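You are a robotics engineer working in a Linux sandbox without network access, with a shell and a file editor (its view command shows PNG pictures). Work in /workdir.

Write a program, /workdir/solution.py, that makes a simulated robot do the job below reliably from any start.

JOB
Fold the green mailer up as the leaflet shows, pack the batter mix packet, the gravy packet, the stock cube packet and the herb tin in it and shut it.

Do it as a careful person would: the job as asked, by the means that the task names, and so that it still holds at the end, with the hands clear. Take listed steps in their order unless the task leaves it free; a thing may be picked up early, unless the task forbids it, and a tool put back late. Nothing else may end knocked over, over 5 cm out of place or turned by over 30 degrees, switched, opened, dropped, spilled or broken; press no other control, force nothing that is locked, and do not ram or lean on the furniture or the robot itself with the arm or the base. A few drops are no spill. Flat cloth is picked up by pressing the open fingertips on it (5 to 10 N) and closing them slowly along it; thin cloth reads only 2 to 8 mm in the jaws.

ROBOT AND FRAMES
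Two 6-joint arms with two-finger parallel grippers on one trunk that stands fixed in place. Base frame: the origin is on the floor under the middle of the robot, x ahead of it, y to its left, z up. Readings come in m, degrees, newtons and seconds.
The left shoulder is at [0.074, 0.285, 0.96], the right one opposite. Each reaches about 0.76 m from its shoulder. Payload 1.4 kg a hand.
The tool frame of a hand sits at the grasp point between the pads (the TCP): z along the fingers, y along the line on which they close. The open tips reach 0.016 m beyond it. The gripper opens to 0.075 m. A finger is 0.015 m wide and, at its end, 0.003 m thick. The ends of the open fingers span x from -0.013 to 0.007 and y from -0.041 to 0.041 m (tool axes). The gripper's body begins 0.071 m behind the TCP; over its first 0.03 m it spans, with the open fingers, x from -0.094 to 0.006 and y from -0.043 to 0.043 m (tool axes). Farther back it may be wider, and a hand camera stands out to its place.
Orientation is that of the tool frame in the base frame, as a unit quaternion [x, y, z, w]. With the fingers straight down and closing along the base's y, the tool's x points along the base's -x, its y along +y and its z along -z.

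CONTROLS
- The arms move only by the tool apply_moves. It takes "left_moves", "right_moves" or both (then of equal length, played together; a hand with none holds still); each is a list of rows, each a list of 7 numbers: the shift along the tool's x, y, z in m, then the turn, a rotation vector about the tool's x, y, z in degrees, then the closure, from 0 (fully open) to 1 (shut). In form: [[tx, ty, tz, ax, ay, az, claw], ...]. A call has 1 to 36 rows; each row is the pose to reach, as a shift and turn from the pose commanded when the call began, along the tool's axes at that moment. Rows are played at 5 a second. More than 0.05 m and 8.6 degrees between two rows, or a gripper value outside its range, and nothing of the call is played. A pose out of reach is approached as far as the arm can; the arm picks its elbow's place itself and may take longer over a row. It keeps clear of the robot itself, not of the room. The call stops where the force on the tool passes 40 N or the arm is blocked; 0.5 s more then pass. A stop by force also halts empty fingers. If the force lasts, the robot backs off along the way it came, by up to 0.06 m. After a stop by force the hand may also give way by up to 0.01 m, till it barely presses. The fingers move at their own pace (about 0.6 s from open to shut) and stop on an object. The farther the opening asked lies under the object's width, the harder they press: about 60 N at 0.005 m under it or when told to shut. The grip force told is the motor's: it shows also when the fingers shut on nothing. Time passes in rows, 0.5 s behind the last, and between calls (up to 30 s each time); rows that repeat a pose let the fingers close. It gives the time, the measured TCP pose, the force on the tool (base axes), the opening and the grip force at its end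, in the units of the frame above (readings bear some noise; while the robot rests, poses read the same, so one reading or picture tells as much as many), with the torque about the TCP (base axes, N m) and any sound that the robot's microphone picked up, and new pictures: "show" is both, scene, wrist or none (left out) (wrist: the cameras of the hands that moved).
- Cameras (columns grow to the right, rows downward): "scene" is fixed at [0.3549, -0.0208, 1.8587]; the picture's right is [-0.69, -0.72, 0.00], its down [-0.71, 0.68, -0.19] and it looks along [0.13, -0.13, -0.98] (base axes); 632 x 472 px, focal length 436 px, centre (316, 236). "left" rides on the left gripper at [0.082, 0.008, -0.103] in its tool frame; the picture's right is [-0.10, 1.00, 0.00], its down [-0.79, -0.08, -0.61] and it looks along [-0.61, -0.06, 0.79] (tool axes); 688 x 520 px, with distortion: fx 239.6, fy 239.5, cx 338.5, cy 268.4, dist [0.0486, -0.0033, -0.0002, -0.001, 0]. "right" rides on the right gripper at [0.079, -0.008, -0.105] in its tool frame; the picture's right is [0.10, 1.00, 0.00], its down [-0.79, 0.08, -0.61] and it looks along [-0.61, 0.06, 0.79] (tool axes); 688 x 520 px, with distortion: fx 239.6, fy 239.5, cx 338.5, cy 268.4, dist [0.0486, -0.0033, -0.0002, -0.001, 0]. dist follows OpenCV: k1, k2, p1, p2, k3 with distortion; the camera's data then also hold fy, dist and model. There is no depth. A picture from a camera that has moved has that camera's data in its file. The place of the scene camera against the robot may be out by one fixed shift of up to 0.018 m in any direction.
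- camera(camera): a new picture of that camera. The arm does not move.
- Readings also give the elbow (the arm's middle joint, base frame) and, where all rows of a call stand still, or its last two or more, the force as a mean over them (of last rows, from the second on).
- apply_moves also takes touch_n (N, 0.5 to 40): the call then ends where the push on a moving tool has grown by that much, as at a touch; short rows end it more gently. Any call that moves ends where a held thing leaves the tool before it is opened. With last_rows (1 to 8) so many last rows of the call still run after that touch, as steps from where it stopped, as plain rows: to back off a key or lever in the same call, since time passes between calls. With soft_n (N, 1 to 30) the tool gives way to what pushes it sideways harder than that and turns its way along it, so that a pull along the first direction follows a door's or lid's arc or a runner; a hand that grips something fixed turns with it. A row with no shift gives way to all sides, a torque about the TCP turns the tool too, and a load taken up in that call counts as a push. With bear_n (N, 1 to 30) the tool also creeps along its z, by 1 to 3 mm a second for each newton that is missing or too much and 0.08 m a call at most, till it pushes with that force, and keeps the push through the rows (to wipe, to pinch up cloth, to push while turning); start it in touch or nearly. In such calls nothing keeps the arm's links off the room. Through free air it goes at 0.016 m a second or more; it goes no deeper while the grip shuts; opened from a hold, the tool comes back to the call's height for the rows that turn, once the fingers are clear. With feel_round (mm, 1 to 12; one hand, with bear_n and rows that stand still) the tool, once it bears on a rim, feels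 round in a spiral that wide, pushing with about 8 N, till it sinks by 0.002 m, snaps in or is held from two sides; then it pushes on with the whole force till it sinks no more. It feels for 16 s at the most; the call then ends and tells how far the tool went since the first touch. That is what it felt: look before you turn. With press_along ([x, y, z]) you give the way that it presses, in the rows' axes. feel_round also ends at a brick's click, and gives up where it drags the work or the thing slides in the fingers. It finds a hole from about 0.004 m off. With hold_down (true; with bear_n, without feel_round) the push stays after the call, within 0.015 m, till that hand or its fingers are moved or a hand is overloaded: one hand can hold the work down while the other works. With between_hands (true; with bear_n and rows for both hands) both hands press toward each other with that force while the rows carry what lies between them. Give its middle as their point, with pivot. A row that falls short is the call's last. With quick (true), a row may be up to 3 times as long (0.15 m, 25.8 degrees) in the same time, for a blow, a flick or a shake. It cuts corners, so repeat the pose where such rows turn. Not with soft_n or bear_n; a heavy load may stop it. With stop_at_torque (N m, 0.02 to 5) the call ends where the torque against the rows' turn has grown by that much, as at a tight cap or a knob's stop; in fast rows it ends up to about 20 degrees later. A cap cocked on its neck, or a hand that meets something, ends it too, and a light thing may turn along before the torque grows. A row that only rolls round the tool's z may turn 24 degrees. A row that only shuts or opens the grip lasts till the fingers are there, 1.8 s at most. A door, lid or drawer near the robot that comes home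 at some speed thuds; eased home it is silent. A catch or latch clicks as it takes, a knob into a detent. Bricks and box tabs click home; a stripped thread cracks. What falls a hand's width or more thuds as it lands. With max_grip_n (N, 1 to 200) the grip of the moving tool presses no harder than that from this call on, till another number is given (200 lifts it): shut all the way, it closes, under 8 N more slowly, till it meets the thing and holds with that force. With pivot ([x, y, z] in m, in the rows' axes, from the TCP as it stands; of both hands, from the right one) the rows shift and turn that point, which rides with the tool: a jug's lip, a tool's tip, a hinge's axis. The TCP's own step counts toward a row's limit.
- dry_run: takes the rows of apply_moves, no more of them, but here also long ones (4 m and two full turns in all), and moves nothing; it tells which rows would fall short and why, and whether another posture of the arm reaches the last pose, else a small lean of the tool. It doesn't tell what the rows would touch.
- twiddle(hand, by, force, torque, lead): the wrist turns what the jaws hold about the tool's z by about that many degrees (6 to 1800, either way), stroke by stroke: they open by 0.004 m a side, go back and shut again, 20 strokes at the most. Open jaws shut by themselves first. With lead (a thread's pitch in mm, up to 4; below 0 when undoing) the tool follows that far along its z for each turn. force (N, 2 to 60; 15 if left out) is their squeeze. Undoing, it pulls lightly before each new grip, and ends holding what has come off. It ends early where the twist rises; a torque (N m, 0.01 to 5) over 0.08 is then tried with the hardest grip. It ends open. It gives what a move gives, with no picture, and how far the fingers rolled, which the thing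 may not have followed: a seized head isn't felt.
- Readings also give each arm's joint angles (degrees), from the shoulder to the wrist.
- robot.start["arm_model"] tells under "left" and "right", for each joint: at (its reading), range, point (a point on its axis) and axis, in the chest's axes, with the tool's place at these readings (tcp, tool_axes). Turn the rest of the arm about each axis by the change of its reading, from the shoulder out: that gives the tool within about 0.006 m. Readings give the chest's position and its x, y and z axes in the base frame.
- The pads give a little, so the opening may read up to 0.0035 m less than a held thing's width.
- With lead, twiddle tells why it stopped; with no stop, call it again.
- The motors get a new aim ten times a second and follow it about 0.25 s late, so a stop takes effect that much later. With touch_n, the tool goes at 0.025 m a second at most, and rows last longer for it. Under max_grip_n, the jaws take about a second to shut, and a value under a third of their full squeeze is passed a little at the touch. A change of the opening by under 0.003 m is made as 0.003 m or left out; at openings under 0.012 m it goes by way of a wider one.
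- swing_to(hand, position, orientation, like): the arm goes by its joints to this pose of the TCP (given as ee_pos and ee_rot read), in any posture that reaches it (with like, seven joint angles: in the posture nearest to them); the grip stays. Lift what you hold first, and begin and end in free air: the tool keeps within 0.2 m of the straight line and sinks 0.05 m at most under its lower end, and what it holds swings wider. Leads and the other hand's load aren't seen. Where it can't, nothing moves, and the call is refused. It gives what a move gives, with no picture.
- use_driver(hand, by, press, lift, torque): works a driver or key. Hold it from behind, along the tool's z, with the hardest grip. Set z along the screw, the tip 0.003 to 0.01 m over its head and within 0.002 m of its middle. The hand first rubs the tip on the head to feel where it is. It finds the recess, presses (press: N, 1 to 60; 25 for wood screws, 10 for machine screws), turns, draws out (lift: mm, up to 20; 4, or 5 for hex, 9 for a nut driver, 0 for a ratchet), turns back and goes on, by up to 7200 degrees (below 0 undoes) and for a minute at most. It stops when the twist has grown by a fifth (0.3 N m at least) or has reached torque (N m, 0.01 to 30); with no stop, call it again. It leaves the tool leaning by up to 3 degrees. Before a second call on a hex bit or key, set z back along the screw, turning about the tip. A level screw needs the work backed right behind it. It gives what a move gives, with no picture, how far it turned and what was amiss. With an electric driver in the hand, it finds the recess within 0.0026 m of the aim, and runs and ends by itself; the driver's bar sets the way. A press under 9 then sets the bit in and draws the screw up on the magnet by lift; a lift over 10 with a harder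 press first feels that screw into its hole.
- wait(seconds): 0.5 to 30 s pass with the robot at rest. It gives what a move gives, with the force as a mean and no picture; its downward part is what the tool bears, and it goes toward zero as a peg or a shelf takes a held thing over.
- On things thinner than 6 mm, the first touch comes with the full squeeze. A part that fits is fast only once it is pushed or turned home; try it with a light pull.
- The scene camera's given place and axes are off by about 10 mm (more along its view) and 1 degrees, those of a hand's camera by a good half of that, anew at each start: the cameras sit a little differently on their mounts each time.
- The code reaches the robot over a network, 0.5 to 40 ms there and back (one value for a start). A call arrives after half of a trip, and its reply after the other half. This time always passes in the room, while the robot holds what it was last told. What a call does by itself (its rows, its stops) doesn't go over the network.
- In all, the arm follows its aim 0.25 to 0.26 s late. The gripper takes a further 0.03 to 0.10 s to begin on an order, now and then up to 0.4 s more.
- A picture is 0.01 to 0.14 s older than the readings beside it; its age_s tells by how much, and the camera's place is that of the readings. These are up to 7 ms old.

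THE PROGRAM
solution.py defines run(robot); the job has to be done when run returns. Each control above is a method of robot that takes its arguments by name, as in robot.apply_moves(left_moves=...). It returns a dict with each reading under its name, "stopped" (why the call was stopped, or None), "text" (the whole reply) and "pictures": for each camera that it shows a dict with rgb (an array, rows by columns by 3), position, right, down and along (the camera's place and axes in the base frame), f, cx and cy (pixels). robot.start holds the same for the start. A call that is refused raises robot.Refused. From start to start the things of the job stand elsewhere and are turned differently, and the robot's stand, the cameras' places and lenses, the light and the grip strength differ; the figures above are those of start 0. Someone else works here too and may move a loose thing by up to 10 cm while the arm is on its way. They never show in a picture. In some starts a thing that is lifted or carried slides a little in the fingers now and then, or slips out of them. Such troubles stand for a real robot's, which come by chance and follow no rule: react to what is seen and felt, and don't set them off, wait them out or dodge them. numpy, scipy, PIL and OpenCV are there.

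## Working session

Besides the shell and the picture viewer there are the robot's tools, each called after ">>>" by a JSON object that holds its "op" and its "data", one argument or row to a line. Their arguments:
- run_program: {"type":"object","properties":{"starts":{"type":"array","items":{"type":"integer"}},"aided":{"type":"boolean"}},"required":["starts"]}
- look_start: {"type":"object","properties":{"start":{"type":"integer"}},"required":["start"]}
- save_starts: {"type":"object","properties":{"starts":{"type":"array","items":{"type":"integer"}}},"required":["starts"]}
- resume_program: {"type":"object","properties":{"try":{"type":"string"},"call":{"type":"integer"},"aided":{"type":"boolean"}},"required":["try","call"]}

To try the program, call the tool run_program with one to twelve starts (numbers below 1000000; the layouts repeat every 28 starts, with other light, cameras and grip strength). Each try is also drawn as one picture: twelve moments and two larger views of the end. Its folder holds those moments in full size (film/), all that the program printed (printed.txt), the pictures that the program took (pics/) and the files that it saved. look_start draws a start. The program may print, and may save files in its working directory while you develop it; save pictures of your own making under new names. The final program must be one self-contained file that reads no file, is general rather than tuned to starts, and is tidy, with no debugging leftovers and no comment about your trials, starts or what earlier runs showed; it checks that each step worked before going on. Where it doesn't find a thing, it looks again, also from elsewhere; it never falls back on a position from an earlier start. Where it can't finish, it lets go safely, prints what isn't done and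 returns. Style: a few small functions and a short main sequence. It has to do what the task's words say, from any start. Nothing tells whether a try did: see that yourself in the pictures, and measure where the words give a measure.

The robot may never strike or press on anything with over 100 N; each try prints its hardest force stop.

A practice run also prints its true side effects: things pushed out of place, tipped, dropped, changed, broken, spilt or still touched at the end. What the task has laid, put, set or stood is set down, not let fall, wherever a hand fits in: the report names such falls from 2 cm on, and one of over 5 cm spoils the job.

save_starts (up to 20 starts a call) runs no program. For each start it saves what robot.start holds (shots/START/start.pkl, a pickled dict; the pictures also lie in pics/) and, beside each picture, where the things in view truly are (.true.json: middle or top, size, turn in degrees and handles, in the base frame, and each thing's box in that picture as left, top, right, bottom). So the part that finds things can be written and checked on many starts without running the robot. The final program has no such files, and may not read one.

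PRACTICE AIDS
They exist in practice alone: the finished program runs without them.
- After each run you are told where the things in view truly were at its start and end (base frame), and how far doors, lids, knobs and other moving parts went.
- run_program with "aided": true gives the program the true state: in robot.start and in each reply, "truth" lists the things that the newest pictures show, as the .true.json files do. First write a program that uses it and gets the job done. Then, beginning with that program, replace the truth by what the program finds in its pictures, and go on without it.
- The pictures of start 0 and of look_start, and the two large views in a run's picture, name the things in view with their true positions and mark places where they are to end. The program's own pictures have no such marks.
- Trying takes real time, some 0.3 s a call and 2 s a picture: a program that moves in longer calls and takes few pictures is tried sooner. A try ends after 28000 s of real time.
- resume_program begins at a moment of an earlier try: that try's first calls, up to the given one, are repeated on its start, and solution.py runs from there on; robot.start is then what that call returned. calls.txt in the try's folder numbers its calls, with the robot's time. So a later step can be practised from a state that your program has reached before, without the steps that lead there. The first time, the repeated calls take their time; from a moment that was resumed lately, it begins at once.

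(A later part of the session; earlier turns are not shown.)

```bash
cd /workdir; grep -n "^def \|^class " src/e_fold.py | tail -30; sed -n '/^def lift_lid/,$p' src/e_fold.py
```

```text
303:def lift_front_edge(rig, effort):
327:def raise_front(rig, effort):
355:def raise_back(rig, effort):
402:def fold_flap(arm, name, effort):
424:def crease_wing(arm, name):
442:def fold_flaps(rig, arm, names, effort):
455:def fold_in(rig, arm, flaps):
460:def fold_on_both_sides(rig, flaps):
466:def fold_wings(rig):
476:def room_by_wing(arm):
480:def flatten_wing(rig, effort):
491:def set_back(rig, arm, effort):
508:def hold_for_side(arm):
522:def pushing_side(arm, outer, top, inner, tilt, gap=0, force=0):
530:def expect_side(arm, *angles):
536:def crease_side(rig, arm, effort):
559:def is_curled(arm):
563:def roll_side(rig, arm):
582:def astride_wall(arm, height, tilt, gap):
586:def squeeze_side(rig, arm):
600:def press_side_home(rig, arm, effort):
609:def fold_side(rig, arm, effort):
631:def side_is_home(rig, hand):
635:def fold_side_walls(rig):
651:def hold_right_wall(rig):
664:def lid_lowered(rig):
668:def crease_tuck(rig, effort):
691:def press_lid_home(rig):
698:def swing_lid_shut(rig, effort):
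735:def shut_lid(rig):
def lift_lid(rig, effort):
    """Slip a finger under the lifted wing and swing the lid up once, so that it stays off the table."""
    def at(angle):
        bearing = np.interp(angle, [10, 50], [40, 15])
        return Aim(vec(-105, 66.5 + 145 * cos(angle), 3 + 145 * sin(angle)), lean(90 + bearing, bearing, 64))

    until(rig, lambda: rig.angle('left wing') > 14, pinch_up_wing)
    arm, rot = rig.left, at(0).rot
    hold_floor_for_back(rig)
    arm.lead_with(-np.sign(rot[2, 1]) * FULL_GAP / 2)
    arm.approach(Aim(vec(-165, 170, 70), rot, FULL_GAP))
    arm.move(Aim(vec(-165, 170, 22)))
    arm.move(Aim(vec(-160, 175, 4)), step=5, track=2, most=2)
    arm.move(Aim(vec(-108, 212, 4)), step=8, track=3, most=2)
    rig.expect('back', 35)
    arm.move(*map(at, range(6, 79 + 6 * effort, 6)), step=16, track=3)
    rig.wait(3)
    arm.move(at(60), at(45), at(28), Aim(at(28).place + vec(-80, -20, 0)), hold=0)


def lift_front_edge(rig, effort):
    """Rock the blank onto its raised lid, prop the front edge up with a finger, and press the floor down again."""
    def at(angle, force):
        edge = vec(-36, -66.5 - 65 * cos(angle), 65 * sin(angle))
        rot = lean(0, 90, np.interp(angle, [25, 70], [30, 10]))
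        return Aim(edge + np.interp(angle, [25, 70], [27, 14]) * rot[:, 2], rot, FULL_GAP, vec(0, force, 0))

    until(rig, lambda: rig.angle('back') > 26, lift_lid)
    let_go(rig)
    rig.right.stand_back()
    arm, on_floor = rig.left, Aim(vec(53, -10, CARD), lean(90, 180, 42), 0)
    arm.lead_with(-FULL_GAP / 2)
    arm.approach(Aim(vec(-36, -140, 110), lean(0, 90, 15), FULL_GAP))
    press_on(rig.right, Aim(vec(80, 115, CARD), lean(60, 135, 42), 0), 3)
    rig.right.withdraw()
    arm.move(Aim(vec(-36, -120, 55), at(25, 0).rot), at(25, 0), step=12, track=3)
    rig.right.move(shifted(on_floor, 70 * UP))
    rig.expect('front', 35)
    bear_down(rig.right, on_floor, 19)
    arm.move(*(at(angle, 5) for angle in np.linspace(25, 72 + 4 * effort, 5)), step=8, track=3, hold=3)
    arm.move(at(45, 0), Aim(at(45, 0).place + vec(0, -20, 60)), step=15, hold=0)
    rig.right.withdraw()


def raise_front(rig, effort):
    """Get a finger under the lifted edge and push the wall far past upright, as it springs back."""
    def at(angle, clear=0.0):
        rot = lean(0, 45, np.interp(angle, [45, 135], [6, 25]))
        if angle > 85:
            return Aim(vec(-30, -66.5 - 54 * cos(angle - 2), 1.5 + 54 * sin(angle - 2)), rot, FULL_GAP, NO_FORCE)
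        edge = vec(-30, -67.5 - clear - 65 * cos(angle), 1.5 + 65 * sin(angle))
        return Aim(edge + 12 * rot[:, 2], rot, FULL_GAP, NO_FORCE)

    def pushing(angle):
        way = angle + np.interp(angle, [15, 70], [45, 0])
        return at(angle)._replace(force=np.interp(angle, [30, 60, 100, 150], [8, 4, 3, 6]) * vec(0, sin(way), cos(way)))

    until(rig, lambda: rig.angle('front') > 16, lift_front_edge)
    arm = rig.left
    hold_floor(rig, (22, 33), lean(105, 178, 42))
    arm.lead_with(-FULL_GAP / 2)
    arm.approach(shifted(at(rig.angle('front'), 10), 55 * UP))
    start = min(rig.angle('front'), 85)
    arm.move(at(start, 10), step=12, track=3)
    arm.move(at(start)._replace(force=vec(0, 6, 0)), step=5)
    expect_wall(rig, 'front')
    arm.move(*map(pushing, np.linspace(start + 5, 151 + 2 * effort, 16)), step=10, track=2, most=5, hold=3)
    rig.wait(3)
    arm.move(*map(at, (130, 100, 85, 70)), Aim(at(70, 5).place + 50 * UP), step=15, force_step=4, hold=0)
    rig.right.withdraw()


def raise_back(rig, effort):
    """Reach under the lid and push it over toward the front wall, then press the back wall itself down."""
    def at(angle, x=-78, lever=120, press=0):
        bearing = np.interp(angle, [20, 60, 120], [25, 10, 0])
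        return Aim(vec(x, 66.5 + lever * cos(angle), 3 + lever * sin(angle)),
                   lean(90 + bearing, bearing, np.interp(angle, [90, 130, 145], [58, 48, 28])), 0,
                   press * vec(0, 0.1, -1))

    def swing(start, end, **options):
        arm.move(*(at(angle, lever=np.interp(angle, [20, 65, 134], [120, 145, 105]))
                   for angle in np.linspace(start, end, 9)[1:]), **options)

    bring_to(rig, rig.spot)
    until(rig, lambda: rig.angle('back') > 16, lift_lid)
    arm, start = rig.left, max(rig.angle('back') - 17, 8)
    hold_floor_for_back(rig)
    arm.approach(shifted(at(start, -180), 35 * UP))
    arm.move(at(start, -175), at(start), step=8, track=3)
    rig.expect('back', 60)
    swing(start, 103, step=18, track=3, hold=12)
    swing(103, 45)
    rig.right.withdraw()
    hold_floor(rig, (160, -25), lean(100, 180, 34))
    swing(45, 134, step=18, track=3)
    expect_wall(rig, 'back')
    arm.move(at(137, -55, 82, 3), at(140, -35, 56, 6), at(151 + 2 * effort, -35, 54, 11),
             step=8, turn_step=6, track=2, most=5, hold=3)
    rig.wait(3)
    arm.move(at(130, -45, 60), at(100, -60, 80), at(75, -78, 100), Aim(at(72, -190).place + 20 * UP, lean(115, 25, 50)),
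             force_step=4, hold=0)
    rig.right.withdraw()


# ---------------------------------------------------------------- ears and wings

FLAPS = {   # where a finger pushes each flap and how far; the tool's first and last lean, and the angles between them
    'left front ear': ((-149, -90.5), 154, lean(170, 0, 10), lean(170, 0, 10), (25, 140)),
    'right front ear': ((149, -90.5), 154, lean(180, 180, 30), lean(180, 180, 30), (25, 140)),
    'left back ear': ((-149, 88), 154, lean(110, 15, 42), lean(160, 90, 40), (25, 140)),
    'right back ear': ((149, 88), 163, lean(90, 180, 42), lean(48, 115, 39), (0, 90)),
    'left wing': ((-136, 195), 152, lean(110, 15, 38), lean(140, 80, 42), (25, 140)),
    'right wing': ((136, 195), 161, lean(90, 180, 42), lean(55, 115, 42), (25, 140)),
}
EARS, FOLDED_IN = ('back ear', 'front ear'), 83
WATCHING_WING = Aim(vec(170, -10, 170), lean(30, 170, 35), 0)


def fold_flap(arm, name, effort):
    """Push a flap round its crease, far enough to spring back to a right angle."""
    rig, (spot, farthest, first_lean, last_lean, turning) = arm.rig, FLAPS[name]

    def at(angle, clear=5):
        shape = rig.shape({name: angle, 'lid': lid + is_wing * np.interp(angle, [90, 155], [0, -18])})
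        place, crease = shape.point(name, *spot, -clear), shape.hinges[CREASES.index(name)][1]
        return Aim(place + crease * max(24 - place[2], 0) / crease[2],
                   blend(first_lean, last_lean, np.interp(angle, turning, (0, 1))), 0)

    start, lid, is_wing = rig.angle(name), rig.angle('lid'), 'wing' in name
    behind = shifted(at(start), -34 * rig.shape({name: max(start - 8, 0)}).inward(name) * LEVEL)
    arm.approach(shifted(behind, -70 * first_lean[:, 2]))
    arm.move(behind, step=20, track=2, hold=0)
    rig.expect(name, 90)
    rig.tracker.loosen('lid', 6 * is_wing)
    arm.move(*map(at, np.linspace(start - 4, farthest + 3 * effort, 12)), step=13, turn_step=8, track=2, hold=2)
    rig.wait(3)
    arm.move(*map(at, range(133, 84, -16)), step=20, turn_step=8, hold=0)
    arm.move(shifted(arm.aim(), 25 * UP - 55 * arm.aim().rot[:, 2]), hold=0)


def crease_wing(arm, name):
    """Take a wing by its faces and twist it forward. A push on the uncreased wing might fold the lid instead."""
    def at(angle, gap=0):
        inward = 90 + (90 - angle) * arm.side
        return Aim(rig.shape({name: angle}).point(name, arm.side * 119, 200),
                   rx(rig.angle('lid')) @ lean(inward, inward, 36), gap)

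    rig = arm.rig
    astride = at(rig.angle(name), 46)
    arm.approach(shifted(astride, arm.mirrored(65, 0, 45)))
    arm.move(astride, step=15, track=3)
    arm.grip(0, 40)
    rig.expect(name, 42)
    arm.move(*map(at, (25, 45, 65, 85)), turn_step=7, track=3, hold=3)
    arm.move(at(50), turn_step=8)
    arm.withdraw(30, -60 * arm.aim().rot[:, 2])


def fold_flaps(rig, arm, names, effort):
    let_go(rig)
    grip_front(arm.other, 80 if arm.side > 0 else 72, 9)
    arm.other.hold_fast()
    rig.unsure += {arm.other.hand + ' front ear'} - rig.tracker.locked
    for name in names:
        if 'wing' in name and rig.angle(name) < 30:
            crease_wing(arm, name)
        if rig.angle(name) < FOLDED_IN:
            fold_flap(arm, name, effort)
    release_front(arm.other)


def fold_in(rig, arm, flaps):
    names = [f'{arm.hand} {flap}' for flap in flaps]
    until(rig, lambda: min(map(rig.angle, names)) >= FOLDED_IN, fold_flaps, arm, names)


def fold_on_both_sides(rig, flaps):
    for arm in (rig.right, rig.left):
        bring_to(rig, rig.spot)
        fold_in(rig, arm, flaps)


def fold_wings(rig):
    rig.right.post = WATCHING_WING
    fold_on_both_sides(rig, ['wing'])


# ---------------------------------------------------------------- the side walls

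WALL_LEAN = 24


def room_by_wing(arm):
    return arm.rig.shape().point(arm.hand + ' wing', arm.side * 140, 167)[1] - 63.5


def flatten_wing(rig, effort):
    """Bend the wing that was pinched up back out of the side wall's way."""
    arm = rig.left
    hold_for_side(arm)
    arm.approach(Aim(vec(-150, 0, 165), lean(160, 75, 40), 0))
    rig.expect('left wing', 0)
    arm.move(Aim(vec(-138, 30, 148)), Aim(vec(-138, 100 + 7 * effort, 148)), step=12, track=3)
    rig.wait(2)
    arm.move(Aim(vec(-140, 40, 150)), Aim(vec(-170, 0, 165)), hold=0)


def set_back(rig, arm, effort):
    """Push the lid by its wing till the back wall is just short of upright: its ears lie down, its wing keeps clear."""
    def at(angle, clear):
        place = rig.shape({'back': angle}).point(arm.hand + ' wing', arm.side * 121, 194, 2 - way * (14.5 + clear))
        return Aim(place, lean(90, 90 + 80 * arm.side, 42), 0)

    start = rig.angle('back')
    roomy = np.interp(rig.angle(arm.hand + ' wing') + 1.5 * effort, [3, 12], [87, 83.5])
    way, end = (1, roomy) if start < 85 else (-1, 92 - effort)
    hold_for_side(arm)
    arm.approach(shifted(at(start, 13), arm.mirrored(70, -10, 25)))
    arm.move(at(start, 13), step=15, track=3)
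    rig.expect('back', 86)
    arm.move(at(end, 0), step=8, track=2, hold=3)
    arm.move(at(end, 12), shifted(at(end, 12), arm.mirrored(80, 0, 15)), hold=0)


def hold_for_side(arm):
    if not arm.other.is_pressing():
        grip_front(arm.other, 45, 14)
    arm.other.hold_fast()


SIDE_ROLLING = (   # the angles of the outer wall, top and inner wall; the jaws' tilt and gap; the force
    (30, 10, 8, 42, 0, 2), (45, 12, 9, 33, 0, 2), (60, 14, 9, 27, 15, 2.5), (75, 15, 10, 24, 30, 2.5),
    (90, 18, 10, 25, 46, 4), (90, 35, 10, 26, 64, 5), (90, 52, 10, 27, 74, 4), (90, 70, 10, 25, 66, 4),
    (90, 86, 10, 20, 60, 4), (90, 100, 10, 15, 57, 4), (90, 100, 25, 12, 54, 3), (90, 96, 42, 8, 51, 3),
    (90, 92, 60, 4, 46, 3))
SIDE_ROLLING_AGAIN = ((70, 45, 45, 38, 75, 2), (90, 52, 20, 32, 72, 2), *SIDE_ROLLING[7:])


def pushing_side(arm, outer, top, inner, tilt, gap=0, force=0):
    """The jaws across a side wall, one finger pushing on its inner wall, the hand leaning clear of the lid."""
    shape, panel = Shape(side_folded(arm.hand, outer, top, inner)), arm.hand + ' inner'
    rot = rx(np.interp(outer, [30, 75], [0, WALL_LEAN])) @ lean(90, 90 + 90 * arm.side, tilt)
    place = shape.point(panel, arm.side * 222, np.interp(outer, [30, 75], [-35, -12]), -2)
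    return Aim(place - arm.side * gap / 2 * rot[:, 1], rot, gap, force * shape.inward(panel))


def expect_side(arm, *angles):
    for crease, angle in side_folded(arm.hand, *angles).items():
        arm.rig.tracker.assume(crease, angle, 4)
    arm.rig.unsure.append(arm.hand + ' outer')


def crease_side(rig, arm, effort):
    """Tip the mailer to get a finger under its flat side, and raise that part of the way.

    In a second try the finger goes under the outer wall itself, as one of the creases beyond it may have given first.
    """
    def at(*row):
        aim = pushing_side(arm, *row)
        return shifted(aim, (arm.mirrored(108, 0, 8) - aim.place) * (0.4, 0, 0.4) * min(effort, 1))

    under = at(4.5, 0, 0, 50)
    outside = under._replace(place=arm.mirrored(262, -35, 12))
    hold_for_side(arm)
    arm.approach(shifted(outside, arm.mirrored(5, 0, 53)))
    arm.move(outside, step=15, track=3)
    held = tip_up(arm.other, 66.5, 19 + 2 * effort)
    arm.move(under, step=10, track=3, most=2)
    expect_side(arm, 38, 1, 1)
    rig.move({arm: [at(10, 4, 3, 50, 0, 2)], arm.other: [Aim(*held[:2]), held]}, step=8, force_step=4)
    arm.move(*(at(*row) for row in SIDE_ROLLING[:4]), step=10, turn_step=8, track=3, hold=4)
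    arm.move(at(45, 0, 0, 35), Aim(arm.mirrored(250, -30, 85)), Aim(arm.mirrored(250, -30, 130)),
             step=20, turn_step=8, force_step=4, hold=0)


def is_curled(arm):
    return arm.rig.angle(arm.hand + ' top') + arm.rig.angle(arm.hand + ' inner') > 40


def roll_side(rig, arm):
    """Push the side up by its inner wall and, if nothing is in its way, bend that over the ears between the jaws."""
    outer, top, inner = map(rig.angle, side_folded(arm.hand, 0, 0, 0))
    if is_curled(arm):
        rows, away = [(outer - 5, top, inner, 45, FULL_GAP), *SIDE_ROLLING_AGAIN], arm.mirrored(30, 0, 30)
    else:
        rows, away = [(np.clip(outer - 14, 4.5, 28), 0, 0, 44), *SIDE_ROLLING], arm.mirrored(40, 0, 5)
    path, rising = [pushing_side(arm, *row) for row in rows], sum(row[0] < 80 for row in rows)
    arm.approach(shifted(path[0], away + arm.mirrored(15, 0, 50)))
    arm.move(shifted(path[0], away), grip=15, hold=0)
    arm.move(*path[:rising], step=10, turn_step=8, track=2, hold=0)
    if np.linalg.norm(arm.felt_place() - arm.aim().place) > 16:
        arm.move(*path[rising - 2::-1], shifted(path[0], away), hold=0)
        return False
    expect_side(arm, 50, 55, 50)
    arm.move(*path[rising:], step=10, turn_step=8, track=2, hold=0)
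    return True


def astride_wall(arm, height, tilt, gap):
    return Aim(arm.mirrored(103, -10, height), rx(WALL_LEAN) @ lean(90, 90 + 90 * arm.side, tilt), gap, NO_FORCE)


def squeeze_side(rig, arm):
    """Squeeze the doubled wall, rocking the jaws till its tabs click into the floor. Tells whether it is closed."""
    arm.move(astride_wall(arm, 28, -4, 32), step=4)
    for squeeze in (25, 25, 32, 40, 25, 45) if arm.felt_place()[2] < 48 else ():
        arm.grip(0, squeeze, rows=4)
        arm.move(astride_wall(arm, 30, 11, 0), astride_wall(arm, 30, -10, 0), turn_step=2.5, hold=2)
        arm.grip(arm.opening() + 7, rows=3)
        arm.move(astride_wall(arm, 36, -1, arm.gap), step=10, track=2)
        arm.grip(0, 8)
        if arm.opening() < (11.5 if rig.clicks[arm.hand] >= 2 else 6.5):
            break
    return 6.5 < arm.opening() < 11.5


def press_side_home(rig, arm, effort):
    """Press on the inner edge of a doubled wall's top, so that its tabs sink into their slots."""
    let_go(rig)
    rig.right.stand_back(90)
    top = Aim(arm.mirrored(101 - 2 * (-1) ** effort, 0, 70), lean(0, 90 - 90 * arm.side, 8), 38)
    press_on(rig.left, top, 22 + 2 * effort)
    rig.left.withdraw()


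def fold_side(rig, arm, effort):
    def is_creased():
        return rig.angle(arm.hand + ' outer') > 25 and rig.shape().point(arm.hand + ' inner', arm.side * 243, 0)[2] > 45

    rig.listening_to = arm.hand
    if rig.angle(arm.hand + ' outer') > 82:
        return press_side_home(rig, arm, effort)
    if not is_curled(arm):
        fold_in(rig, arm, EARS)
    if arm is rig.left:
        repeat(rig, lambda: rig.angle('left wing') < 7, flatten_wing)
    until(rig, is_creased, crease_side, arm)
    repeat(rig, lambda: rig.angle('back') > 83 and room_by_wing(arm) > 1.5 * effort, set_back, arm, tries=4)
    repeat(rig, lambda: rig.angle('back') > 83, set_back, arm)
    hold_for_side(arm)
    if roll_side(rig, arm) and squeeze_side(rig, arm):
        expect_side(arm, 90, 81, 98)
        arm.withdraw(gap=38)
    else:
        arm.withdraw(FULL_GAP, arm.mirrored(50, 0, 75))


def side_is_home(rig, hand):
    return rig.angle(hand + ' outer') > 82 and rig.clicks[hand] >= 2


def fold_side_walls(rig):
    for arm in (rig.right, rig.left):
        bring_to(rig, rig.spot)
        until(rig, lambda: side_is_home(rig, arm.hand), fold_side, arm)
        rig.tracker.lock({**side_folded(arm.hand, 90, 81, 98), arm.hand + ' front ear': 90, arm.hand + ' back ear': 90})
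        let_go(rig)
        look_it_over(rig)
    rig.tracker.lock({'front': 89, 'back': 90})


# ---------------------------------------------------------------- the tuck flap and the lid

OVER_LID = lean(180, 0, 15)
WATCHING_LID = Aim(vec(230, -62, 150), lean(210, 210, 30), 0)


def hold_right_wall(rig):
    """Press on the right wall's narrow top, and feel whether the fingertips stay on it."""
    arm = rig.right
    for x in (100.5, 96.5, 104.5, 92.5):
        press_on(arm, Aim(vec(x, 25, 68), lean(90, 175, 38), 0), 8)
        if arm.felt_place()[2] > 58:
            arm.move(Aim(force=vec(-1.5, 0, -14)), force_step=3, hold=2, keep=True)
            if arm.felt_place()[2] > 50:
                return
        arm.withdraw()
    raise Stopped('the fingertips slip off the right wall')


def lid_lowered(rig):
    return rig.angle('back') + rig.angle('lid') - 90


def crease_tuck(rig, effort):
    """Take the tuck flap by its faces and twist it forward."""
    def at(angle, gap=0, press=4):
        lid = np.interp(angle, [start, 80], [resting, -6])
        shape = Shape({'back': 90, 'lid': lid, 'tuck': angle - lid})
        return Aim(shape.point('tuck', 10, 274.7), rx(angle) @ OVER_LID, gap, -press * UP)

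    bring_to(rig, rig.spot)
    arm, resting = rig.left, lid_lowered(rig)
    start = np.clip(resting + rig.angle('tuck'), 8, 60)
    hold_right_wall(rig)
    astride = at(start, 52, 0)
    arm.approach(shifted(astride, rx(start) @ vec(-140, 0, 45)))
    arm.move(shifted(astride, rx(start) @ vec(-70, 0, 15)), astride, step=16, track=3)
    arm.grip(0, 40)
    rig.expect('tuck', 46)
    arm.move(*map(at, np.linspace(start + 10, 82 + 2 * effort, 6)), step=12, turn_step=6, track=3, hold=3)
    rig.wait(2)
    arm.move(at(55, 0, 0), turn_step=8, force_step=4)
    arm.withdraw(30, -65 * arm.aim().rot[:, 2])
    rig.right.withdraw()


def press_lid_home(rig):
    """Press on the lid near its tuck flap, and give its crease time to set."""
    press_on(rig.left, Aim(rig.shape().point('lid', 0, 243, -2), OVER_LID, 0), 15)
    rig.wait(4)
    rig.left.withdraw()


def swing_lid_shut(rig, effort):
    """Fold the tuck flap under with one finger, carry the lid down with both in the jaws, and press it home."""
    def folding(angle, force=0.0, clear=3):
        shape = Shape({'back': 90, 'lid': np.interp(angle, [50, 85, 140], [resting, lid + 3, lid]), 'tuck': angle})
        place = shape.point('tuck', 25, np.interp(angle, [50, 90], [292, 298.7]), -clear) + rx(slant) @ vec(0, 32, 0)
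        return Aim(place, rx(slant) @ OVER_LID, 64, force * (shape.inward('tuck') - UP / 3))

    def carrying(angle, tilt, gap, force, inward=0):
        shape = Shape({'back': 90.5, 'lid': angle})
        return Aim(shape.point('lid', 25, 224.7, -2) - rx(tilt) @ vec(0, gap / 2, 0), rx(tilt) @ OVER_LID, gap,
                   force * shape.inward('lid') - inward * rx(angle) @ UP)

    until(rig, lambda: rig.angle('tuck') > 35, crease_tuck)
    arm, start, resting = rig.left, rig.angle('tuck'), lid_lowered(rig)
    if resting > 66 and resting + start > 165:
        return press_lid_home(rig)
    lid = np.clip(resting - 8, 0, 45)
    slant = max(5, lid - 12)
    hold_right_wall(rig)
    arm.approach(shifted(folding(start, 0, 22), 15 * UP))
    arm.move(folding(start, 0, 22), folding(start), step=10, track=3)
    rig.expect('lid', 35)
    rig.expect('tuck', 85)
    arm.move(*(folding(angle, np.interp(angle, [55, 90], [0, 5])) for angle in np.linspace(start + 20, 140, 6)),
             step=8, track=2)
    arm.move(carrying(lid + 2, slant, 38, 2, 5), step=4, hold=0, grip=40)
    arm.move(*(carrying(angle, max(slant, angle - 28), 38, 3.5, 3) for angle in np.linspace(lid + 10, 62, 7)),
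             step=12, hold=0)
    arm.move(carrying(74, 40, 38, 4, 2), carrying(78, 20, 40, 4), carrying(81, 0, 44, 4), carrying(83, -8, 60, 4),
             step=4, hold=0)
    arm.move(carrying(88, -4, 75, 6), carrying(90, 0, 75, 12), step=5, force_step=3, hold=3)
    if arm.felt_place()[2] < 72:
        rig.tracker.assume('lid', 90, 1)
    arm.withdraw(shift=140 * UP)
    rig.right.withdraw()


def shut_lid(rig):
    rig.right.post = WATCHING_LID
    until(rig, lambda: lid_lowered(rig) > 80, swing_lid_shut)
    with suppress(Stopped):
        press_lid_home(rig)
    let_go(rig)
    look_it_over(rig)
```

View /workdir/runs/150_start190/film.png

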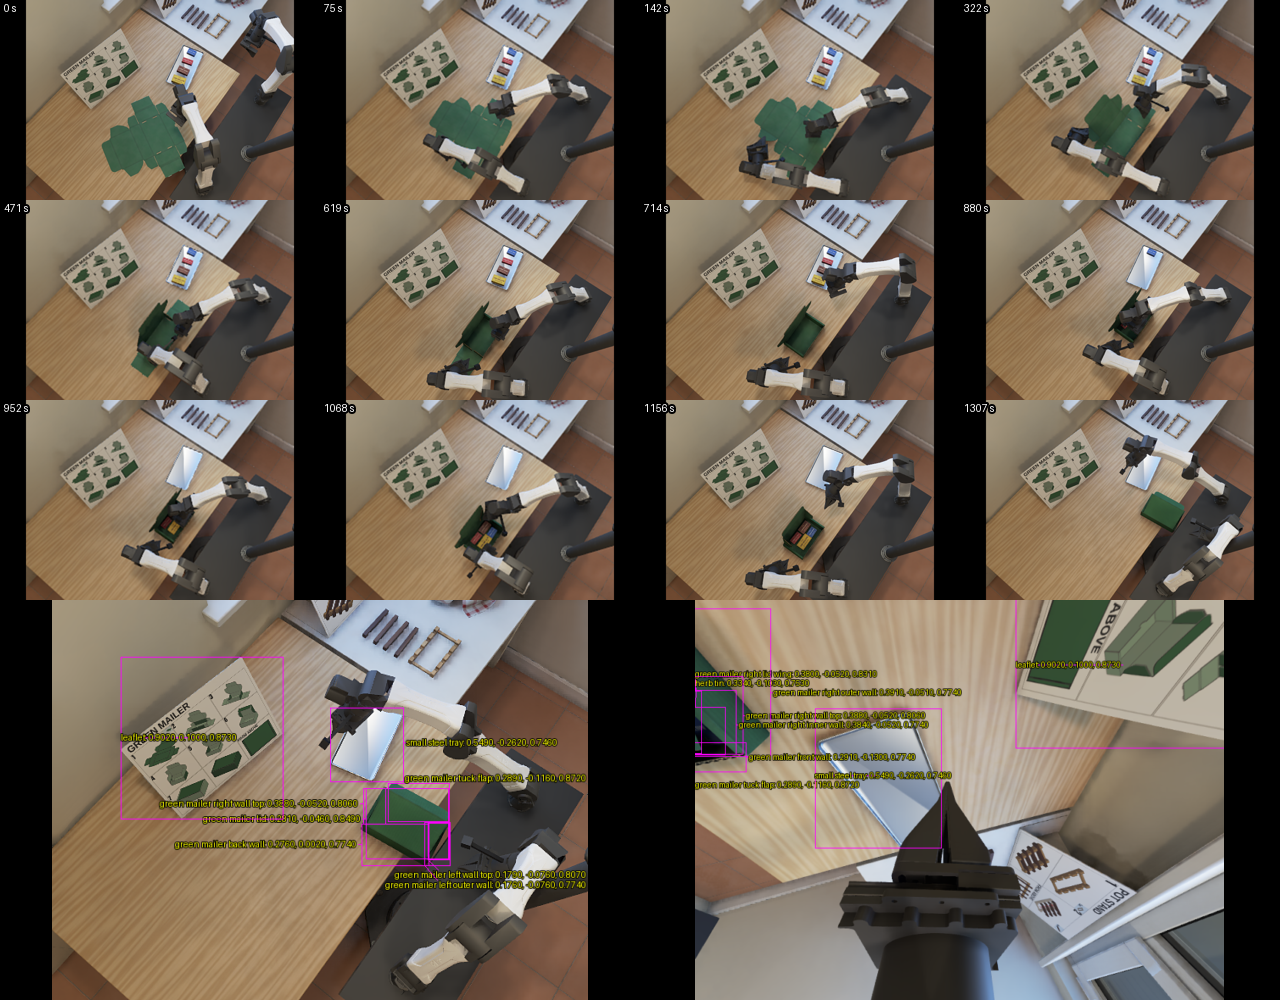

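```bash
cd /workdir; cat src/d_rig.py
```

```text
# ---------------------------------------------------------------- moving the arms

Aim = namedtuple('Aim', 'place rot gap force', defaults=[None] * 4)
NO_FORCE = vec(0, 0, 0)
WATCHING = {'left': Aim(vec(-170, -10, 170), lean(150, 10, 35), 0),
            'right': Aim(vec(200, -40, 150), lean(160, 170, 30), 0)}


def between(a, b, share):
    return Aim(a.place + share * (b.place - a.place), blend(a.rot, b.rot, share),
               a.gap + share * (b.gap - a.gap), a.force + share * (b.force - a.force))


def shifted(aim, shift):
    return aim._replace(place=aim.place + shift)


def rows_needed(a, b, step, turn_step, force_step):
    return int(1 + 0.999 * max(np.linalg.norm(b.place - a.place) / step,
                               np.linalg.norm(turn_between(a.rot, b.rot)) / turn_step,
                               np.linalg.norm(b.force - a.force) / force_step))


def in_rows(starts, paths, *limits):
    """Cut the arms' paths into equally many rows. What an aim leaves out stays as it was."""
    rows = [starts]
    for k in range(max(map(len, paths.values()))):
        last = rows[-1]
        aims = {arm: Aim(*(old if new is None else np.array(new, float)
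                           for old, new in zip(last[arm], path[min(k, len(path) - 1)])))
                for arm, path in paths.items()}
        count = max(rows_needed(last[arm], aims[arm], *limits) for arm in aims)
        rows += [{arm: between(last[arm], aims[arm], (n + 1) / count) for arm in aims} for n in range(count)]
    return rows[1:]


class Arm:
    """Leads a point of the tool through aims in the mailer's frame. An aim's force is what the point should exert."""

    def __init__(self, rig, hand):
        self.rig, self.hand, self.side, self.post = rig, hand, SIDE[hand], WATCHING[hand]
        self.point, self.gap, self.adrift = FINGERTIP, min(self.opening(), FULL_GAP), False
        self.start_afresh()

    def start_afresh(self):
        self.joints = self.reading()
        self.told = Aim(*read_pose(self.rig.reply, self.hand), self.gap, NO_FORCE)
        self.force, self.trend, self.trim, self.anchor = NO_FORCE, np.zeros(6), np.zeros(6), None

    @property
    def other(self):
        return self.rig.arms[OTHER[self.hand]]

    def mirrored(self, x, y, z):
        """A place on this arm's side of the mailer."""
        return vec(self.side * x, y, z)

    def reading(self):
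        return read_joints(self.rig.reply, self.hand)

    def opening(self):
        return self.rig.reply[self.hand + '_finger_gap'] * 1000

    def is_pressing(self):
        return self.force.any()

    def is_carrying(self):
        return self.gap == 0 and self.opening() > 10

    def errors(self, joints):
        return self.rig.tracker.joint_errors(self.hand, joints)

    def aim_at(self, joints):
        pose, axes = posture(self.hand, joints + self.errors(joints)), self.rig.axes()
        return Aim(self.rig.from_base(pose.tcp + pose.rot @ self.point), axes.T @ pose.rot, self.gap, self.force @ axes)

    def aim(self):
        return self.aim_at(self.joints)

    def felt_place(self):
        return self.aim_at(self.reading()).place

    def felt_support(self):
        return self.rig.reply[self.hand + '_contact_force'][2]

    def from_shoulder(self, place):
        """How far off a place is, and in which direction."""
        away = place - self.rig.from_base(vec(60, -300 * self.side, 0))
        return np.hypot(*away[:2]), atan(away[1], away[0])

    def plain_joints(self, aim):
        return joints_for(self.hand, self.rig.to_base(aim.place - aim.rot @ self.point), self.rig.axes() @ aim.rot)

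    def joints_at(self, aim):
        return nearest_joints(self.hand, self.rig.to_base(aim.place), self.rig.axes() @ aim.rot, self.point, self.errors)

    def lead_with(self, across=0.0):
        """Lead the middle between the fingertips from now on, or a point that far toward one of them."""
        self.point = FINGERTIP + vec(0, across, 0)

    def levers(self):
        pose = posture(self.hand, self.joints)
        return np.cross(pose.axes, pose.tcp + pose.rot @ self.point - pose.points)

    def order(self, aim):
        """The pose to ask for, so that the soft, sticky joints bring the point to the aim."""
        joints = self.joints_at(aim)
        self.trend = np.clip(self.trend + np.clip((joints - self.joints) / 0.3, -1, 1), -1, 1)
        self.joints, self.gap, self.force = joints, aim.gap, self.rig.axes() @ aim.force
        return self.exerting(self.force)

    def exerting(self, force):
        friction = vec(0.35, 0.5 + 0.09 * abs(weight_torques(self.hand, self.joints)[1]), 0.6, 0.7, 0.65, 0.6)
        asked = self.joints + friction * self.trend + self.levers() @ force / JOINT_STIFFNESS + self.trim
        return Aim(*posture(self.hand, np.clip(asked, JOINT_LOW, JOINT_HIGH))[:2], self.gap, NO_FORCE)

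    def hold_fast(self):
        """Keep the mailer here, against the other hand's pushes, till this hand is moved."""
        self.anchor = read_pose(self.rig.reply, self.hand)[0]

    def resist_drift(self):
        drift = (read_pose(self.rig.reply, self.hand)[0] - self.anchor) * LEVEL
        self.force = np.clip(self.force - 0.2 * (drift - np.clip(drift, -1, 1)), vec(-8, -8, -30), 8)

    def catch_up(self, most):
        """Ask for more where a joint trails, up to what makes a force of `most`."""
        limit = most * np.linalg.norm(self.levers(), axis=1) / JOINT_STIFFNESS + 0.7
        self.trim = np.clip(self.trim + 0.7 * (self.joints - self.reading()), -limit, limit)

    def row(self, order):
        shift = (order.place - self.told.place) @ self.told.rot / 1000
        return np.r_[shift, turn_between(self.told.rot, order.rot), np.clip(1 - order.gap / FULL_GAP, 0, 1)].tolist()

    def move(self, *aims, **options):
        self.rig.move({self: aims}, **options)

    def grip(self, gap, force=None, rows=6):
        """Move the fingers alone."""
        self.gap = gap
        self.rig.play([{self: self.told._replace(gap=gap)}] * rows, force)

    def stay(self):
        """Tell the arm to stay where it is, so that it is known again what it was last told."""
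        read = [self.rig.reply[self.hand + name] for name in ('_ee_pos', '_ee_rot', '_joint angles')]
        try:
            self.rig.robot.swing_to(hand=self.hand, position=read[0], orientation=read[1], like=read[2])
            self.adrift = False
        except self.rig.robot.Refused:
            self.adrift = True

    def crowding(self, aims, with_others=True):
        """A measure of how near the arm comes to its limits, the table and the trunk, the mailer and the other arm."""
        shape, total = self.rig.tracker.shape(), 0
        others, other_radii = arm_balls(self.other.hand, self.other.joints, self.other.gap)
        for aim in aims:
            joints = self.plain_joints(aim)
            middles, radii = arm_balls(self.hand, joints, FULL_GAP if self.is_carrying() else aim.gap)
            distances = [middles[:, 2] - TABLE - 25, box_distance(middles, *TRUNK)]
            if with_others:
                distances += [shape.distance(middles), np.min(cdist(middles, others) - other_radii, axis=1)]
            room = np.min(distances - radii, axis=1)
            total += np.sum(np.maximum(25 - room, 0) ** 2) + 2 * np.clip(5 - joint_room(joints), 0, 14) ** 2
        return total

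    def route(self, places, goal):
        """Aims through the places, the tool turning on the way as its joints would."""
        way = np.cumsum([0, *np.linalg.norm(np.diff(places, axis=0), axis=1) + 1])
        change = self.joints_at(goal) - self.joints
        shares = np.union1d(np.linspace(0, 1, int(2 + max(way[-1] / 35, abs(change).max() / 12))), way / way[-1])
        return [Aim(vec(*(np.interp(share * way[-1], way, column) for column in np.transpose(places))),
                    self.aim_at(self.joints + share * change).rot, goal.gap if share > 0.3 else self.gap, NO_FORCE)
                for share in shares[1:]]

    def travel(self, goal):
        """Go through free air by the roomiest of a few ways."""
        start, end = self.aim().place, goal.place
        aside = self.mirrored(max(230, *self.side * vec(start[0], end[0])), -30, max(140, (start[2] + end[2]) / 2))
        wide = [vec(aside[0] + 70 * self.side, y, z + 40) for _, y, z in (start, end)]
        ways = [[], [aside], [start + 60 * UP, aside], [aside, end + 60 * UP], wide]
        for height in max(start[2], end[2]) + vec(0, 40, 90):
            ways.append([vec(*start[:2], height), vec(*end[:2], height)])
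        routes = [self.route([start, *way, end], goal) for way in ways]
        touched = self.rig.touched
        self.move(*min(routes, key=lambda aims: self.crowding(aims) + 10 * len(aims)), step=40, turn_step=7.5, hold=2)
        self.rig.touched = touched

    def approach(self, goal):
        """Go near the work, and take a closer look from there."""
        self.travel(goal)
        self.rig.glance(self.hand)

    def withdraw(self, gap=None, shift=75 * UP):
        """Ease off, let go, and draw back. Card is let go by degrees, lest it jump."""
        self.move(Aim(force=NO_FORCE), force_step=6, hold=2)
        if gap and self.opening() < 5:
            self.grip(8, rows=3)
        if gap:
            self.grip(gap, rows=3)
        self.move(shifted(self.aim(), shift), hold=0)

    def stand_back(self, farther=0):
        self.lead_with()
        self.travel(shifted(self.post, farther * self.mirrored(1, 0, 0.7)))
        if self.adrift:
            self.stay()
            self.start_afresh()


class Rig:
    """The robot, and what it knows of the mailer."""

    def __init__(self, robot):
        self.robot, self.reply = robot, robot.start
        self.tracker, self.touched, self.unsure = Tracker(), False, []
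        self.spot, self.table_edge = None, 0
        self.listening_to, self.clicks, self.set_in = None, Counter(), {}
        self.arms = {hand: Arm(self, hand) for hand in SIDE}
        self.left, self.right = self.arms.values()

    def axes(self):
        return rz(self.tracker.frame()[1])

    def to_base(self, place):
        return self.tracker.frame()[0] + place @ self.axes().T

    def from_base(self, place):
        return (place - self.tracker.frame()[0]) @ self.axes()

    def local(self, aim):
        """An aim in the base frame, with its height taken from the table, as one in the mailer's frame."""
        return aim._replace(place=self.from_base(aim.place + TABLE * UP), rot=self.axes().T @ aim.rot)

    def angle(self, crease):
        return self.tracker[crease][0]

    def shape(self, changes=()):
        """The mailer in its own frame, with some of its creases at other angles."""
        return Shape({**self.tracker.angles(), **dict(changes)})

    def view(self, camera):
        return View(camera, self.robot.camera(camera=camera)['pictures'][camera], self.reply)

    def lens(self, view):
        eye, axes = self.tracker.lens(view)[0]
        return Lens(self.from_base(eye), self.axes().T @ axes)

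    def expect(self, crease, angle):
        """Take a crease to be at this angle, till the next full look has tried the others too."""
        self.tracker.assume(crease, angle, 8)
        self.unsure.append(crease)

    def glance(self, hand):
        view = self.view(hand)
        if not self.tracker.update([view], [], self.touched):
            self.touched = True
            self.look()
        self.touched = False
        return view

    def look(self):
        """Fit the model to new pictures from the scene camera and from each hand that isn't pressing."""
        views = [self.view('scene')] + [self.view(hand) for hand, arm in self.arms.items() if not arm.is_pressing()]
        if not self.tracker.update(views, self.unsure, self.touched):
            raise Stopped("the pictures don't show the mailer as expected")
        self.touched, self.unsure = False, []
        return views

    def wait(self, seconds):
        self.note(self.robot.wait(seconds=seconds))

    def note(self, reply):
        self.reply = reply
        self.clicks[self.listening_to] += reply.get('heard', '').count('click')

    def send(self, orders, grip):
        """Send rows of orders. Gives those that were left undone, and why."""
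        paths = {arm: [row[arm] for row in orders] for arm in orders[0]}
        orders = in_rows({arm: arm.told for arm in paths}, paths, 48, 8.4, 1)
        while orders:
            moves = {arm.hand + '_moves': [arm.row(row[arm]) for row in orders[:36]] for arm in paths}
            self.note(self.robot.apply_moves(**moves, **{'max_grip_n': grip} if grip else {}))
            trouble = self.reply['stopped'] or ''.join(re.findall('out of reach.*', self.reply['text']))
            if trouble:
                rows = [*map(int, re.findall(r'row (\d+)', trouble)), len(orders)]
                return orders[min(rows) - 1:], trouble
            for arm in paths:
                arm.told = orders[:36][-1][arm]
            orders = orders[36:]
        return [], None

    def play(self, orders, grip=None):
        """Play rows of orders, going on after a passing hitch: card that gives in the jaws reads as a lost grip."""
        for _ in range(4):
            wanted = {arm: arm.told for arm in self.arms.values()}
            orders, trouble = self.send(orders, grip)
            if not trouble:
                return
            if self.reply['stopped']:
                orders = [{**wanted, **row} for row in orders]
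                self.left.adrift = self.right.adrift = True
            else:
                for arm in orders[0]:
                    arm.stay()
            for arm, order in orders[0].items():
                arm.told = Aim(*read_pose(self.reply, arm.hand), order.gap, NO_FORCE)
            if 'left the tool' not in trouble and 'out of reach' not in trouble:
                break
        for arm in orders[0]:
            arm.start_afresh()
        raise Stopped(trouble)

    def move(self, paths, step=25, turn_step=5, force_step=2, hold=1, track=0, most=4, keep=False, grip=None):
        """Lead the arms along their paths. With `track`, make up for their lag after every so many rows."""
        rows = in_rows({arm: arm.aim() for arm in paths}, paths, step, turn_step, force_step)
        rows += rows[-1:] * hold
        self.touched = True
        for arm in paths:
            arm.trim, arm.anchor = arm.trim * bool(track or keep), None
        holders = [arm for arm in self.arms.values() if arm.anchor is not None and not grip]
        for first in range(0, len(rows), track or len(rows)):
            self.play([{**{arm: arm.order(aim) for arm, aim in row.items()},
                        **{arm: arm.exerting(arm.force - arm.other.force * LEVEL) for arm in holders}}
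                       for row in rows[first:][:track or None]], grip)
            for arm in paths if track else ():
                arm.catch_up(most)
            for arm in holders:
                arm.resist_drift()
```

```bash
cd /workdir; sed -n '1,/^def pinch_up_wing/p' src/e_fold.py; ls runs/150_start190/pics | tail -12; grep -n "" runs/150_start190/calls.txt | sed -n '902,914p' | cut -c1-200
```

```text
# ---------------------------------------------------------------- finding and placing the mailer

SQUARE_ON = -90.0
BEST_SPOT = vec(385, 180, TABLE)
SURVEY = (
    {'left': ((340, 370, 130), (-90, -90, 15)), 'right': ((350, -60, 130), (90, 90, 15))},
    {'left': ((330, 300, 150), (0, 0, 20)), 'right': ((330, -10, 140), (20, 60, 30))},
    {'left': ((390, 280, 120), (80, -90, 40)), 'right': ((390, 20, 120), (-40, 80, 42))},
)


def repeat(rig, done, action, *arguments, tries=3):
    """Do something, with more effort each time, till new pictures show that it is done. Tells whether they do.

    A hand that the action leaves pressing goes on holding the mailer.
    """
    for effort in range(tries):
        if done():
            return True
        try:
            action(rig, *arguments, effort)
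        except Stopped as stop:
            print(f'Stopped in {action.__name__}: {stop}')
            let_go(rig)
        look_it_over(rig)
    return done()


def until(rig, done, action, *arguments):
    """Repeat something that the job can't go on without."""
    if not repeat(rig, done, action, *arguments, tries=5):
        raise Unfinished(action.__name__.replace('_', ' ') + " didn't work")


def look_it_over(rig):
    """Look at the mailer and, if it doesn't show as expected, again from farther off and with its walls in doubt."""
    arms = [rig.left, rig.right]
    for farther in (0, 45, 80, 20):
        try:
            for arm in arms:
                if not arm.is_pressing():
                    arm.stand_back(farther)
            expected = rig.tracker.frame()[0]
            rig.look()
            if np.linalg.norm(rig.from_base(expected)) < 70:
                return
        except Stopped:
            let_go(rig)
            arms.reverse()
            rig.unsure += ['back', 'front']
    raise Unfinished("the mailer isn't to be seen")


def let_go(rig):
    for arm in rig.arms.values():
        if arm.is_pressing() or arm.crowding([arm.aim()]) > 200:
            place, rot = arm.aim()[:2]
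            rise = max(210 - place[2], 20) if place[2] > 110 else 20
            with suppress(Stopped):
                arm.withdraw(min(arm.opening() + 27, FULL_GAP) * (arm.opening() > 1), rise * UP - 70 * rot[:, 2])


def survey(rig):
    """Find the mailer, and look at it from several sides to learn the arms' errors."""
    rig.tracker.assume('place', [*BEST_SPOT[:2], SQUARE_ON], vec(20, 20, 5))
    views = []
    for poses in 2 * SURVEY:
        with suppress(Stopped):
            for hand, (place, leaning) in poses.items():
                rig.arms[hand].travel(rig.local(Aim(vec(*place), lean(*leaning), 0)))
            if not views:
                rig.tracker.locate([rig.view(camera) for camera in ('scene', *SIDE)], 260, 180)
            views += rig.look()
        if len(views) == 3 * len(SURVEY):
            rig.spot = free_spot(rig.tracker, views)
            return
    raise Unfinished("the mailer isn't to be seen")


def free_spot(tracker, views):
    """A place for the flat mailer in good reach of both arms and clear of what isn't bare table."""
    grid = np.array([(x, y, TABLE) for x in range(310, 740, 8) for y in range(-110, 420, 8)])
    votes = np.zeros(len(grid))
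    for view in views:
        lens = tracker.lens(view)[0]
        seen = view.shows(lens, tracker.balls(view), grid) & (tracker.shape().distance(grid) > 10)
        columns, rows = np.int32(view.pixels(lens, grid[seen])).T
        warmth = np.log(view.rgb[rows, columns] + 10.0) @ vec(1, 0, -1)
        if seen.any():
            votes[seen] += np.where(warmth < np.percentile(warmth, 65) - 0.22, 1, -1)
    taken = grid[votes > 0]
    spots = [BEST_SPOT + vec(x, y, 0) for x in range(-18, 1, 6) for y in range(0, 81, 8)]
    return min(spots, key=lambda spot: np.sum(Shape({}, spot, SQUARE_ON).distance(taken) < 28)
               + np.linalg.norm(spot - BEST_SPOT) / 6)


def lies_at(rig, spot):
    origin, yaw = rig.tracker.frame()
    return np.linalg.norm(origin - spot) < 16 and cos(yaw - SQUARE_ON) > cos(5)


def toward(rig, spot, share):
    """The shift and turn that take the mailer a share of the way to a spot."""
    yaw = rig.tracker.frame()[1]
    return share * rig.from_base(spot), rz(share * atan(sin(SQUARE_ON - yaw), cos(SQUARE_ON - yaw)))


def reaching(arm, place):
    """Shut fingers at a place, leaning clear of the trunk near the shoulder, and out for more reach far from it."""
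    distance, bearing = arm.from_shoulder(place)
    roll = bearing + arm.side * np.interp(distance, [380, 480], [15, 0])
    return Aim(place, lean(roll, bearing, np.interp(distance, [290, 360, 420, 620], [-28, 0, 0, 42])), 0)


def touch_down(rig, aims):
    """Lower the fingertips onto the table. Gives the heights at which the arms feel it, allowing for their give."""
    rig.move({arm: [shifted(aim, 16 * UP)] for arm, aim in aims.items()}, step=18, track=3, hold=3)
    rig.move({arm: [aim, Aim(force=-6 * UP)] for arm, aim in aims.items()}, step=5, force_step=3, hold=2, keep=True)
    return {arm: arm.felt_place()[2] + 3 for arm in aims}


def note_table_edge(rig, arm):
    """Bear in mind where a fingertip found no table, and stop if that is news."""
    edge = rig.to_base(arm.aim().place)[0]
    if edge > rig.table_edge:
        rig.table_edge = edge + 10
        raise Stopped("a fingertip came down past the table's edge")


NOTCHES = vec(((-171, 69), (171, -69)), ((-171, -69), (171, 69)), ((-100, 261), (171, -69)), ((-171, -69), (100, 261)))


def slide_blank(rig, effort):
    """Catch the flat blank between two fingertips in opposite notches, and slide it to its spot.

    A fingertip that trails wedges itself against the table, so it is led higher the more it trails.
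    """
    def at(arm, notch, clear, height, share=0):
        shift, rot = toward(rig, rig.spot, share)
        return reaching(arm, shift + rot @ vec(*notch + clear * np.sign(notch), height))

    def lead(share, **options):
        rot = toward(rig, rig.spot, share)[1]
        rig.move({arm: [shifted(at(arm, notch, 0, table[arm], share), ahead[arm])._replace(
            force=rot @ vec(*-1.5 * np.sign(notch), -2.5))] for arm, notch in notches.items()}, **options)

    def awkwardness(arm, notch):
        aims = [at(arm, notch, 15, 50, share) for share in (0, 0.5, 1)]
        return arm.crowding(aims, False) + 300 * (rig.to_base(aims[0].place)[0] < rig.table_edge)

    pair = min(NOTCHES, key=lambda pair: sum(map(awkwardness, rig.arms.values(), pair)))
    notches = dict(zip(rig.arms.values(), pair))
    for arm, notch in notches.items():
        arm.travel(at(arm, notch, 14, 80))
    rig.look()
    table = touch_down(rig, {arm: at(arm, notch, 14, 0) for arm, notch in notches.items()})
    for arm in notches:
        if arm.felt_support() < 4:
            note_table_edge(rig, arm)
            table[arm] = 2 * CARD
    ahead = dict.fromkeys(notches, vec(0, 0, 0))
    lead(0, step=5)
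    way = max(np.linalg.norm(at(arm, notch, 0, 0, 1).place[:2] - notch) for arm, notch in notches.items())
    for share in np.minimum(np.arange(20, way + 70, 20) / way, 1):
        lead(share, step=7, hold=0)
        for arm in notches:
            lag = (arm.aim().place - arm.felt_place()) * LEVEL
            ahead[arm] = np.clip(0.4 * ahead[arm] + 0.5 * lag, -20, 20)
            ahead[arm][2] = 0.2 * max(np.linalg.norm(lag) - 12, 0)
    rig.move({arm: [at(arm, notch, 4, 12, 1)._replace(force=NO_FORCE), at(arm, notch, 10, 60, 1)]
              for arm, notch in notches.items()}, step=16, force_step=1.5, hold=0)
    rig.tracker.assume('place', [*rig.spot[:2], SQUARE_ON], vec(10, 10, 3))


def carry_mailer(rig, spot, effort):
    def carrying(held):
        return [Aim(shift + rot @ held.place + 2 * UP, rot @ held.rot, 0, NO_FORCE)
                for shift, rot in (toward(rig, spot, share) for share in (0, 0.5, 1))]

    arm = min(rig.arms.values(), key=lambda arm: arm.crowding(carrying(on_front(arm, 40, 90)), False) // 300)
    arm.other.stand_back(max(arm.other.side * rig.from_base(spot)[0] - 100, 0))
    grip_front(arm, 40, 3)
    arm.move(*carrying(arm.aim()), step=10, turn_step=3, track=2, most=7 + effort, hold=3)
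    rig.tracker.assume('place', [*spot[:2], SQUARE_ON], vec(10, 10, 3))
    release_front(arm)


def bring_to(rig, spot):
    repeat(rig, lambda: lies_at(rig, spot), carry_mailer, spot)


# ---------------------------------------------------------------- holding the mailer

def bear_down(arm, aim, force):
    """Lower the fingertips onto the card and keep pressing."""
    arm.move(Aim(aim.place + 10 * UP), step=15, track=3)
    if force > 10 and arm.joints[2] < 31:
        raise Stopped('the arm is stretched too far to press')
    arm.move(aim, Aim(force=-3 * UP), step=4, track=2, most=1.5)
    arm.move(Aim(force=-force * UP), force_step=4, hold=2, keep=True)


def press_on(arm, aim, force):
    arm.lead_with()
    arm.approach(shifted(aim, 40 * (UP - aim.rot[:, 2])))
    bear_down(arm, aim, force)


def on_front(arm, x, angle):
    inward = 90 + 90 * arm.side
    return Aim(Shape({'front': angle}).point('front', arm.side * x, -106.5), rx(90 - angle) @ lean(inward, inward, 31))


def grip_front(arm, x, force):
    """Take the front wall by its top, hold it upright and press it down."""
    arm.lead_with()
    arm.approach(shifted(on_front(arm, x, arm.rig.angle('front')), 75 * UP)._replace(gap=38))
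    arm.move(on_front(arm, x, arm.rig.angle('front')), step=15, track=3)
    arm.grip(0, 50)
    arm.move(on_front(arm, x, 89)._replace(force=-force * UP), force_step=3)


def release_front(arm):
    """Let the front wall go. If it doesn't stay where it was, it hangs on a finger, and the other hand strips it off."""
    rig, held = arm.rig, arm.aim().place
    arm.withdraw(gap=30)
    if not rig.tracker.update([rig.view(arm.hand)], rig.unsure, True):
        arm.move(Aim(held - 22 * UP), step=12, track=3)
        grip_front(arm.other, 60, 15)
        arm.move(Aim(held + 75 * UP), step=6, track=2, most=10)
        arm.other.withdraw(gap=30)


def hold_floor(rig, place, rot, gap=0):
    if not rig.right.is_pressing():
        press_on(rig.right, Aim(vec(*place, CARD), rot, gap), 19)


def tip_up(arm, pivot, angle):
    """Lift the gripped front wall, so that the mailer tips about a line across it. Gives the aim that sets it down."""
    held, line = arm.aim(), vec(0, pivot, 0)
    arm.move(Aim(force=NO_FORCE), Aim(line + rx(-angle) @ (held.place - line), rx(-angle) @ held.rot),
             step=12, force_step=5, track=4, hold=2)
    return held


# ---------------------------------------------------------------- the front and back walls

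def expect_wall(rig, wall):
    """Folding a wall far over bends its ears back."""
    rig.expect(wall, 89)
    for hand in SIDE:
        rig.expect(f'{hand} {wall} ear', -28)


def pinch_up_wing(rig, effort):
958_scene.json
958_scene.png
959_left.json
959_left.png
960_right.json
960_right.png
963_scene.json
963_scene.png
964_left.json
964_left.png
965_right.json
965_right.png
902:902 1246.6 s apply_moves
903:903 1247.9 s apply_moves
904:904 1249.7 s apply_moves
905:905 1251.2 s apply_moves
906:906 1252.4 s apply_moves
907:907 1254.9 s apply_moves
908:908 1255.7 s swing_to
909:909 1261.3 s apply_moves
910:910 1262.1 s swing_to
911:911 1262.1 s camera
912:912 1262.1 s camera
913:913 1262.2 s camera
914:914 1268.0 s apply_moves
```

```bash
cd /workdir; ls runs/150_start190/pics | grep png | tail -14; python3 -c "
from PIL import Image
d='runs/150_start190/pics/'
ims=[Image.open(d+n).convert('RGB').resize((688,520)) for n in ('958_scene.png','959_left.png','960_right.png','965_right.png')]
o=Image.new('RGB',(1376,1040))
for i,m in enumerate(ims): o.paste(m,((i%2)*688,(i//2)*520))
o.save('view/stuck190.png')"; for r in runs/150_start*; do echo $r; grep -h "hold_right_wall\|withdraw<swing_lid_shut r" $r/printed.txt | tail -3 | cut -c1-140; done
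```

```text
888_right.png
890_right.png
899_left.png
922_scene.png
923_left.png
924_right.png
926_right.png
935_left.png
958_scene.png
959_left.png
960_right.png
963_scene.png
964_left.png
965_right.png
runs/150_start151
runs/150_start152
runs/150_start153
runs/150_start178
runs/150_start184
runs/150_start190
runs/150_start198
runs/150_start201
runs/150_start204
runs/150_start205
```

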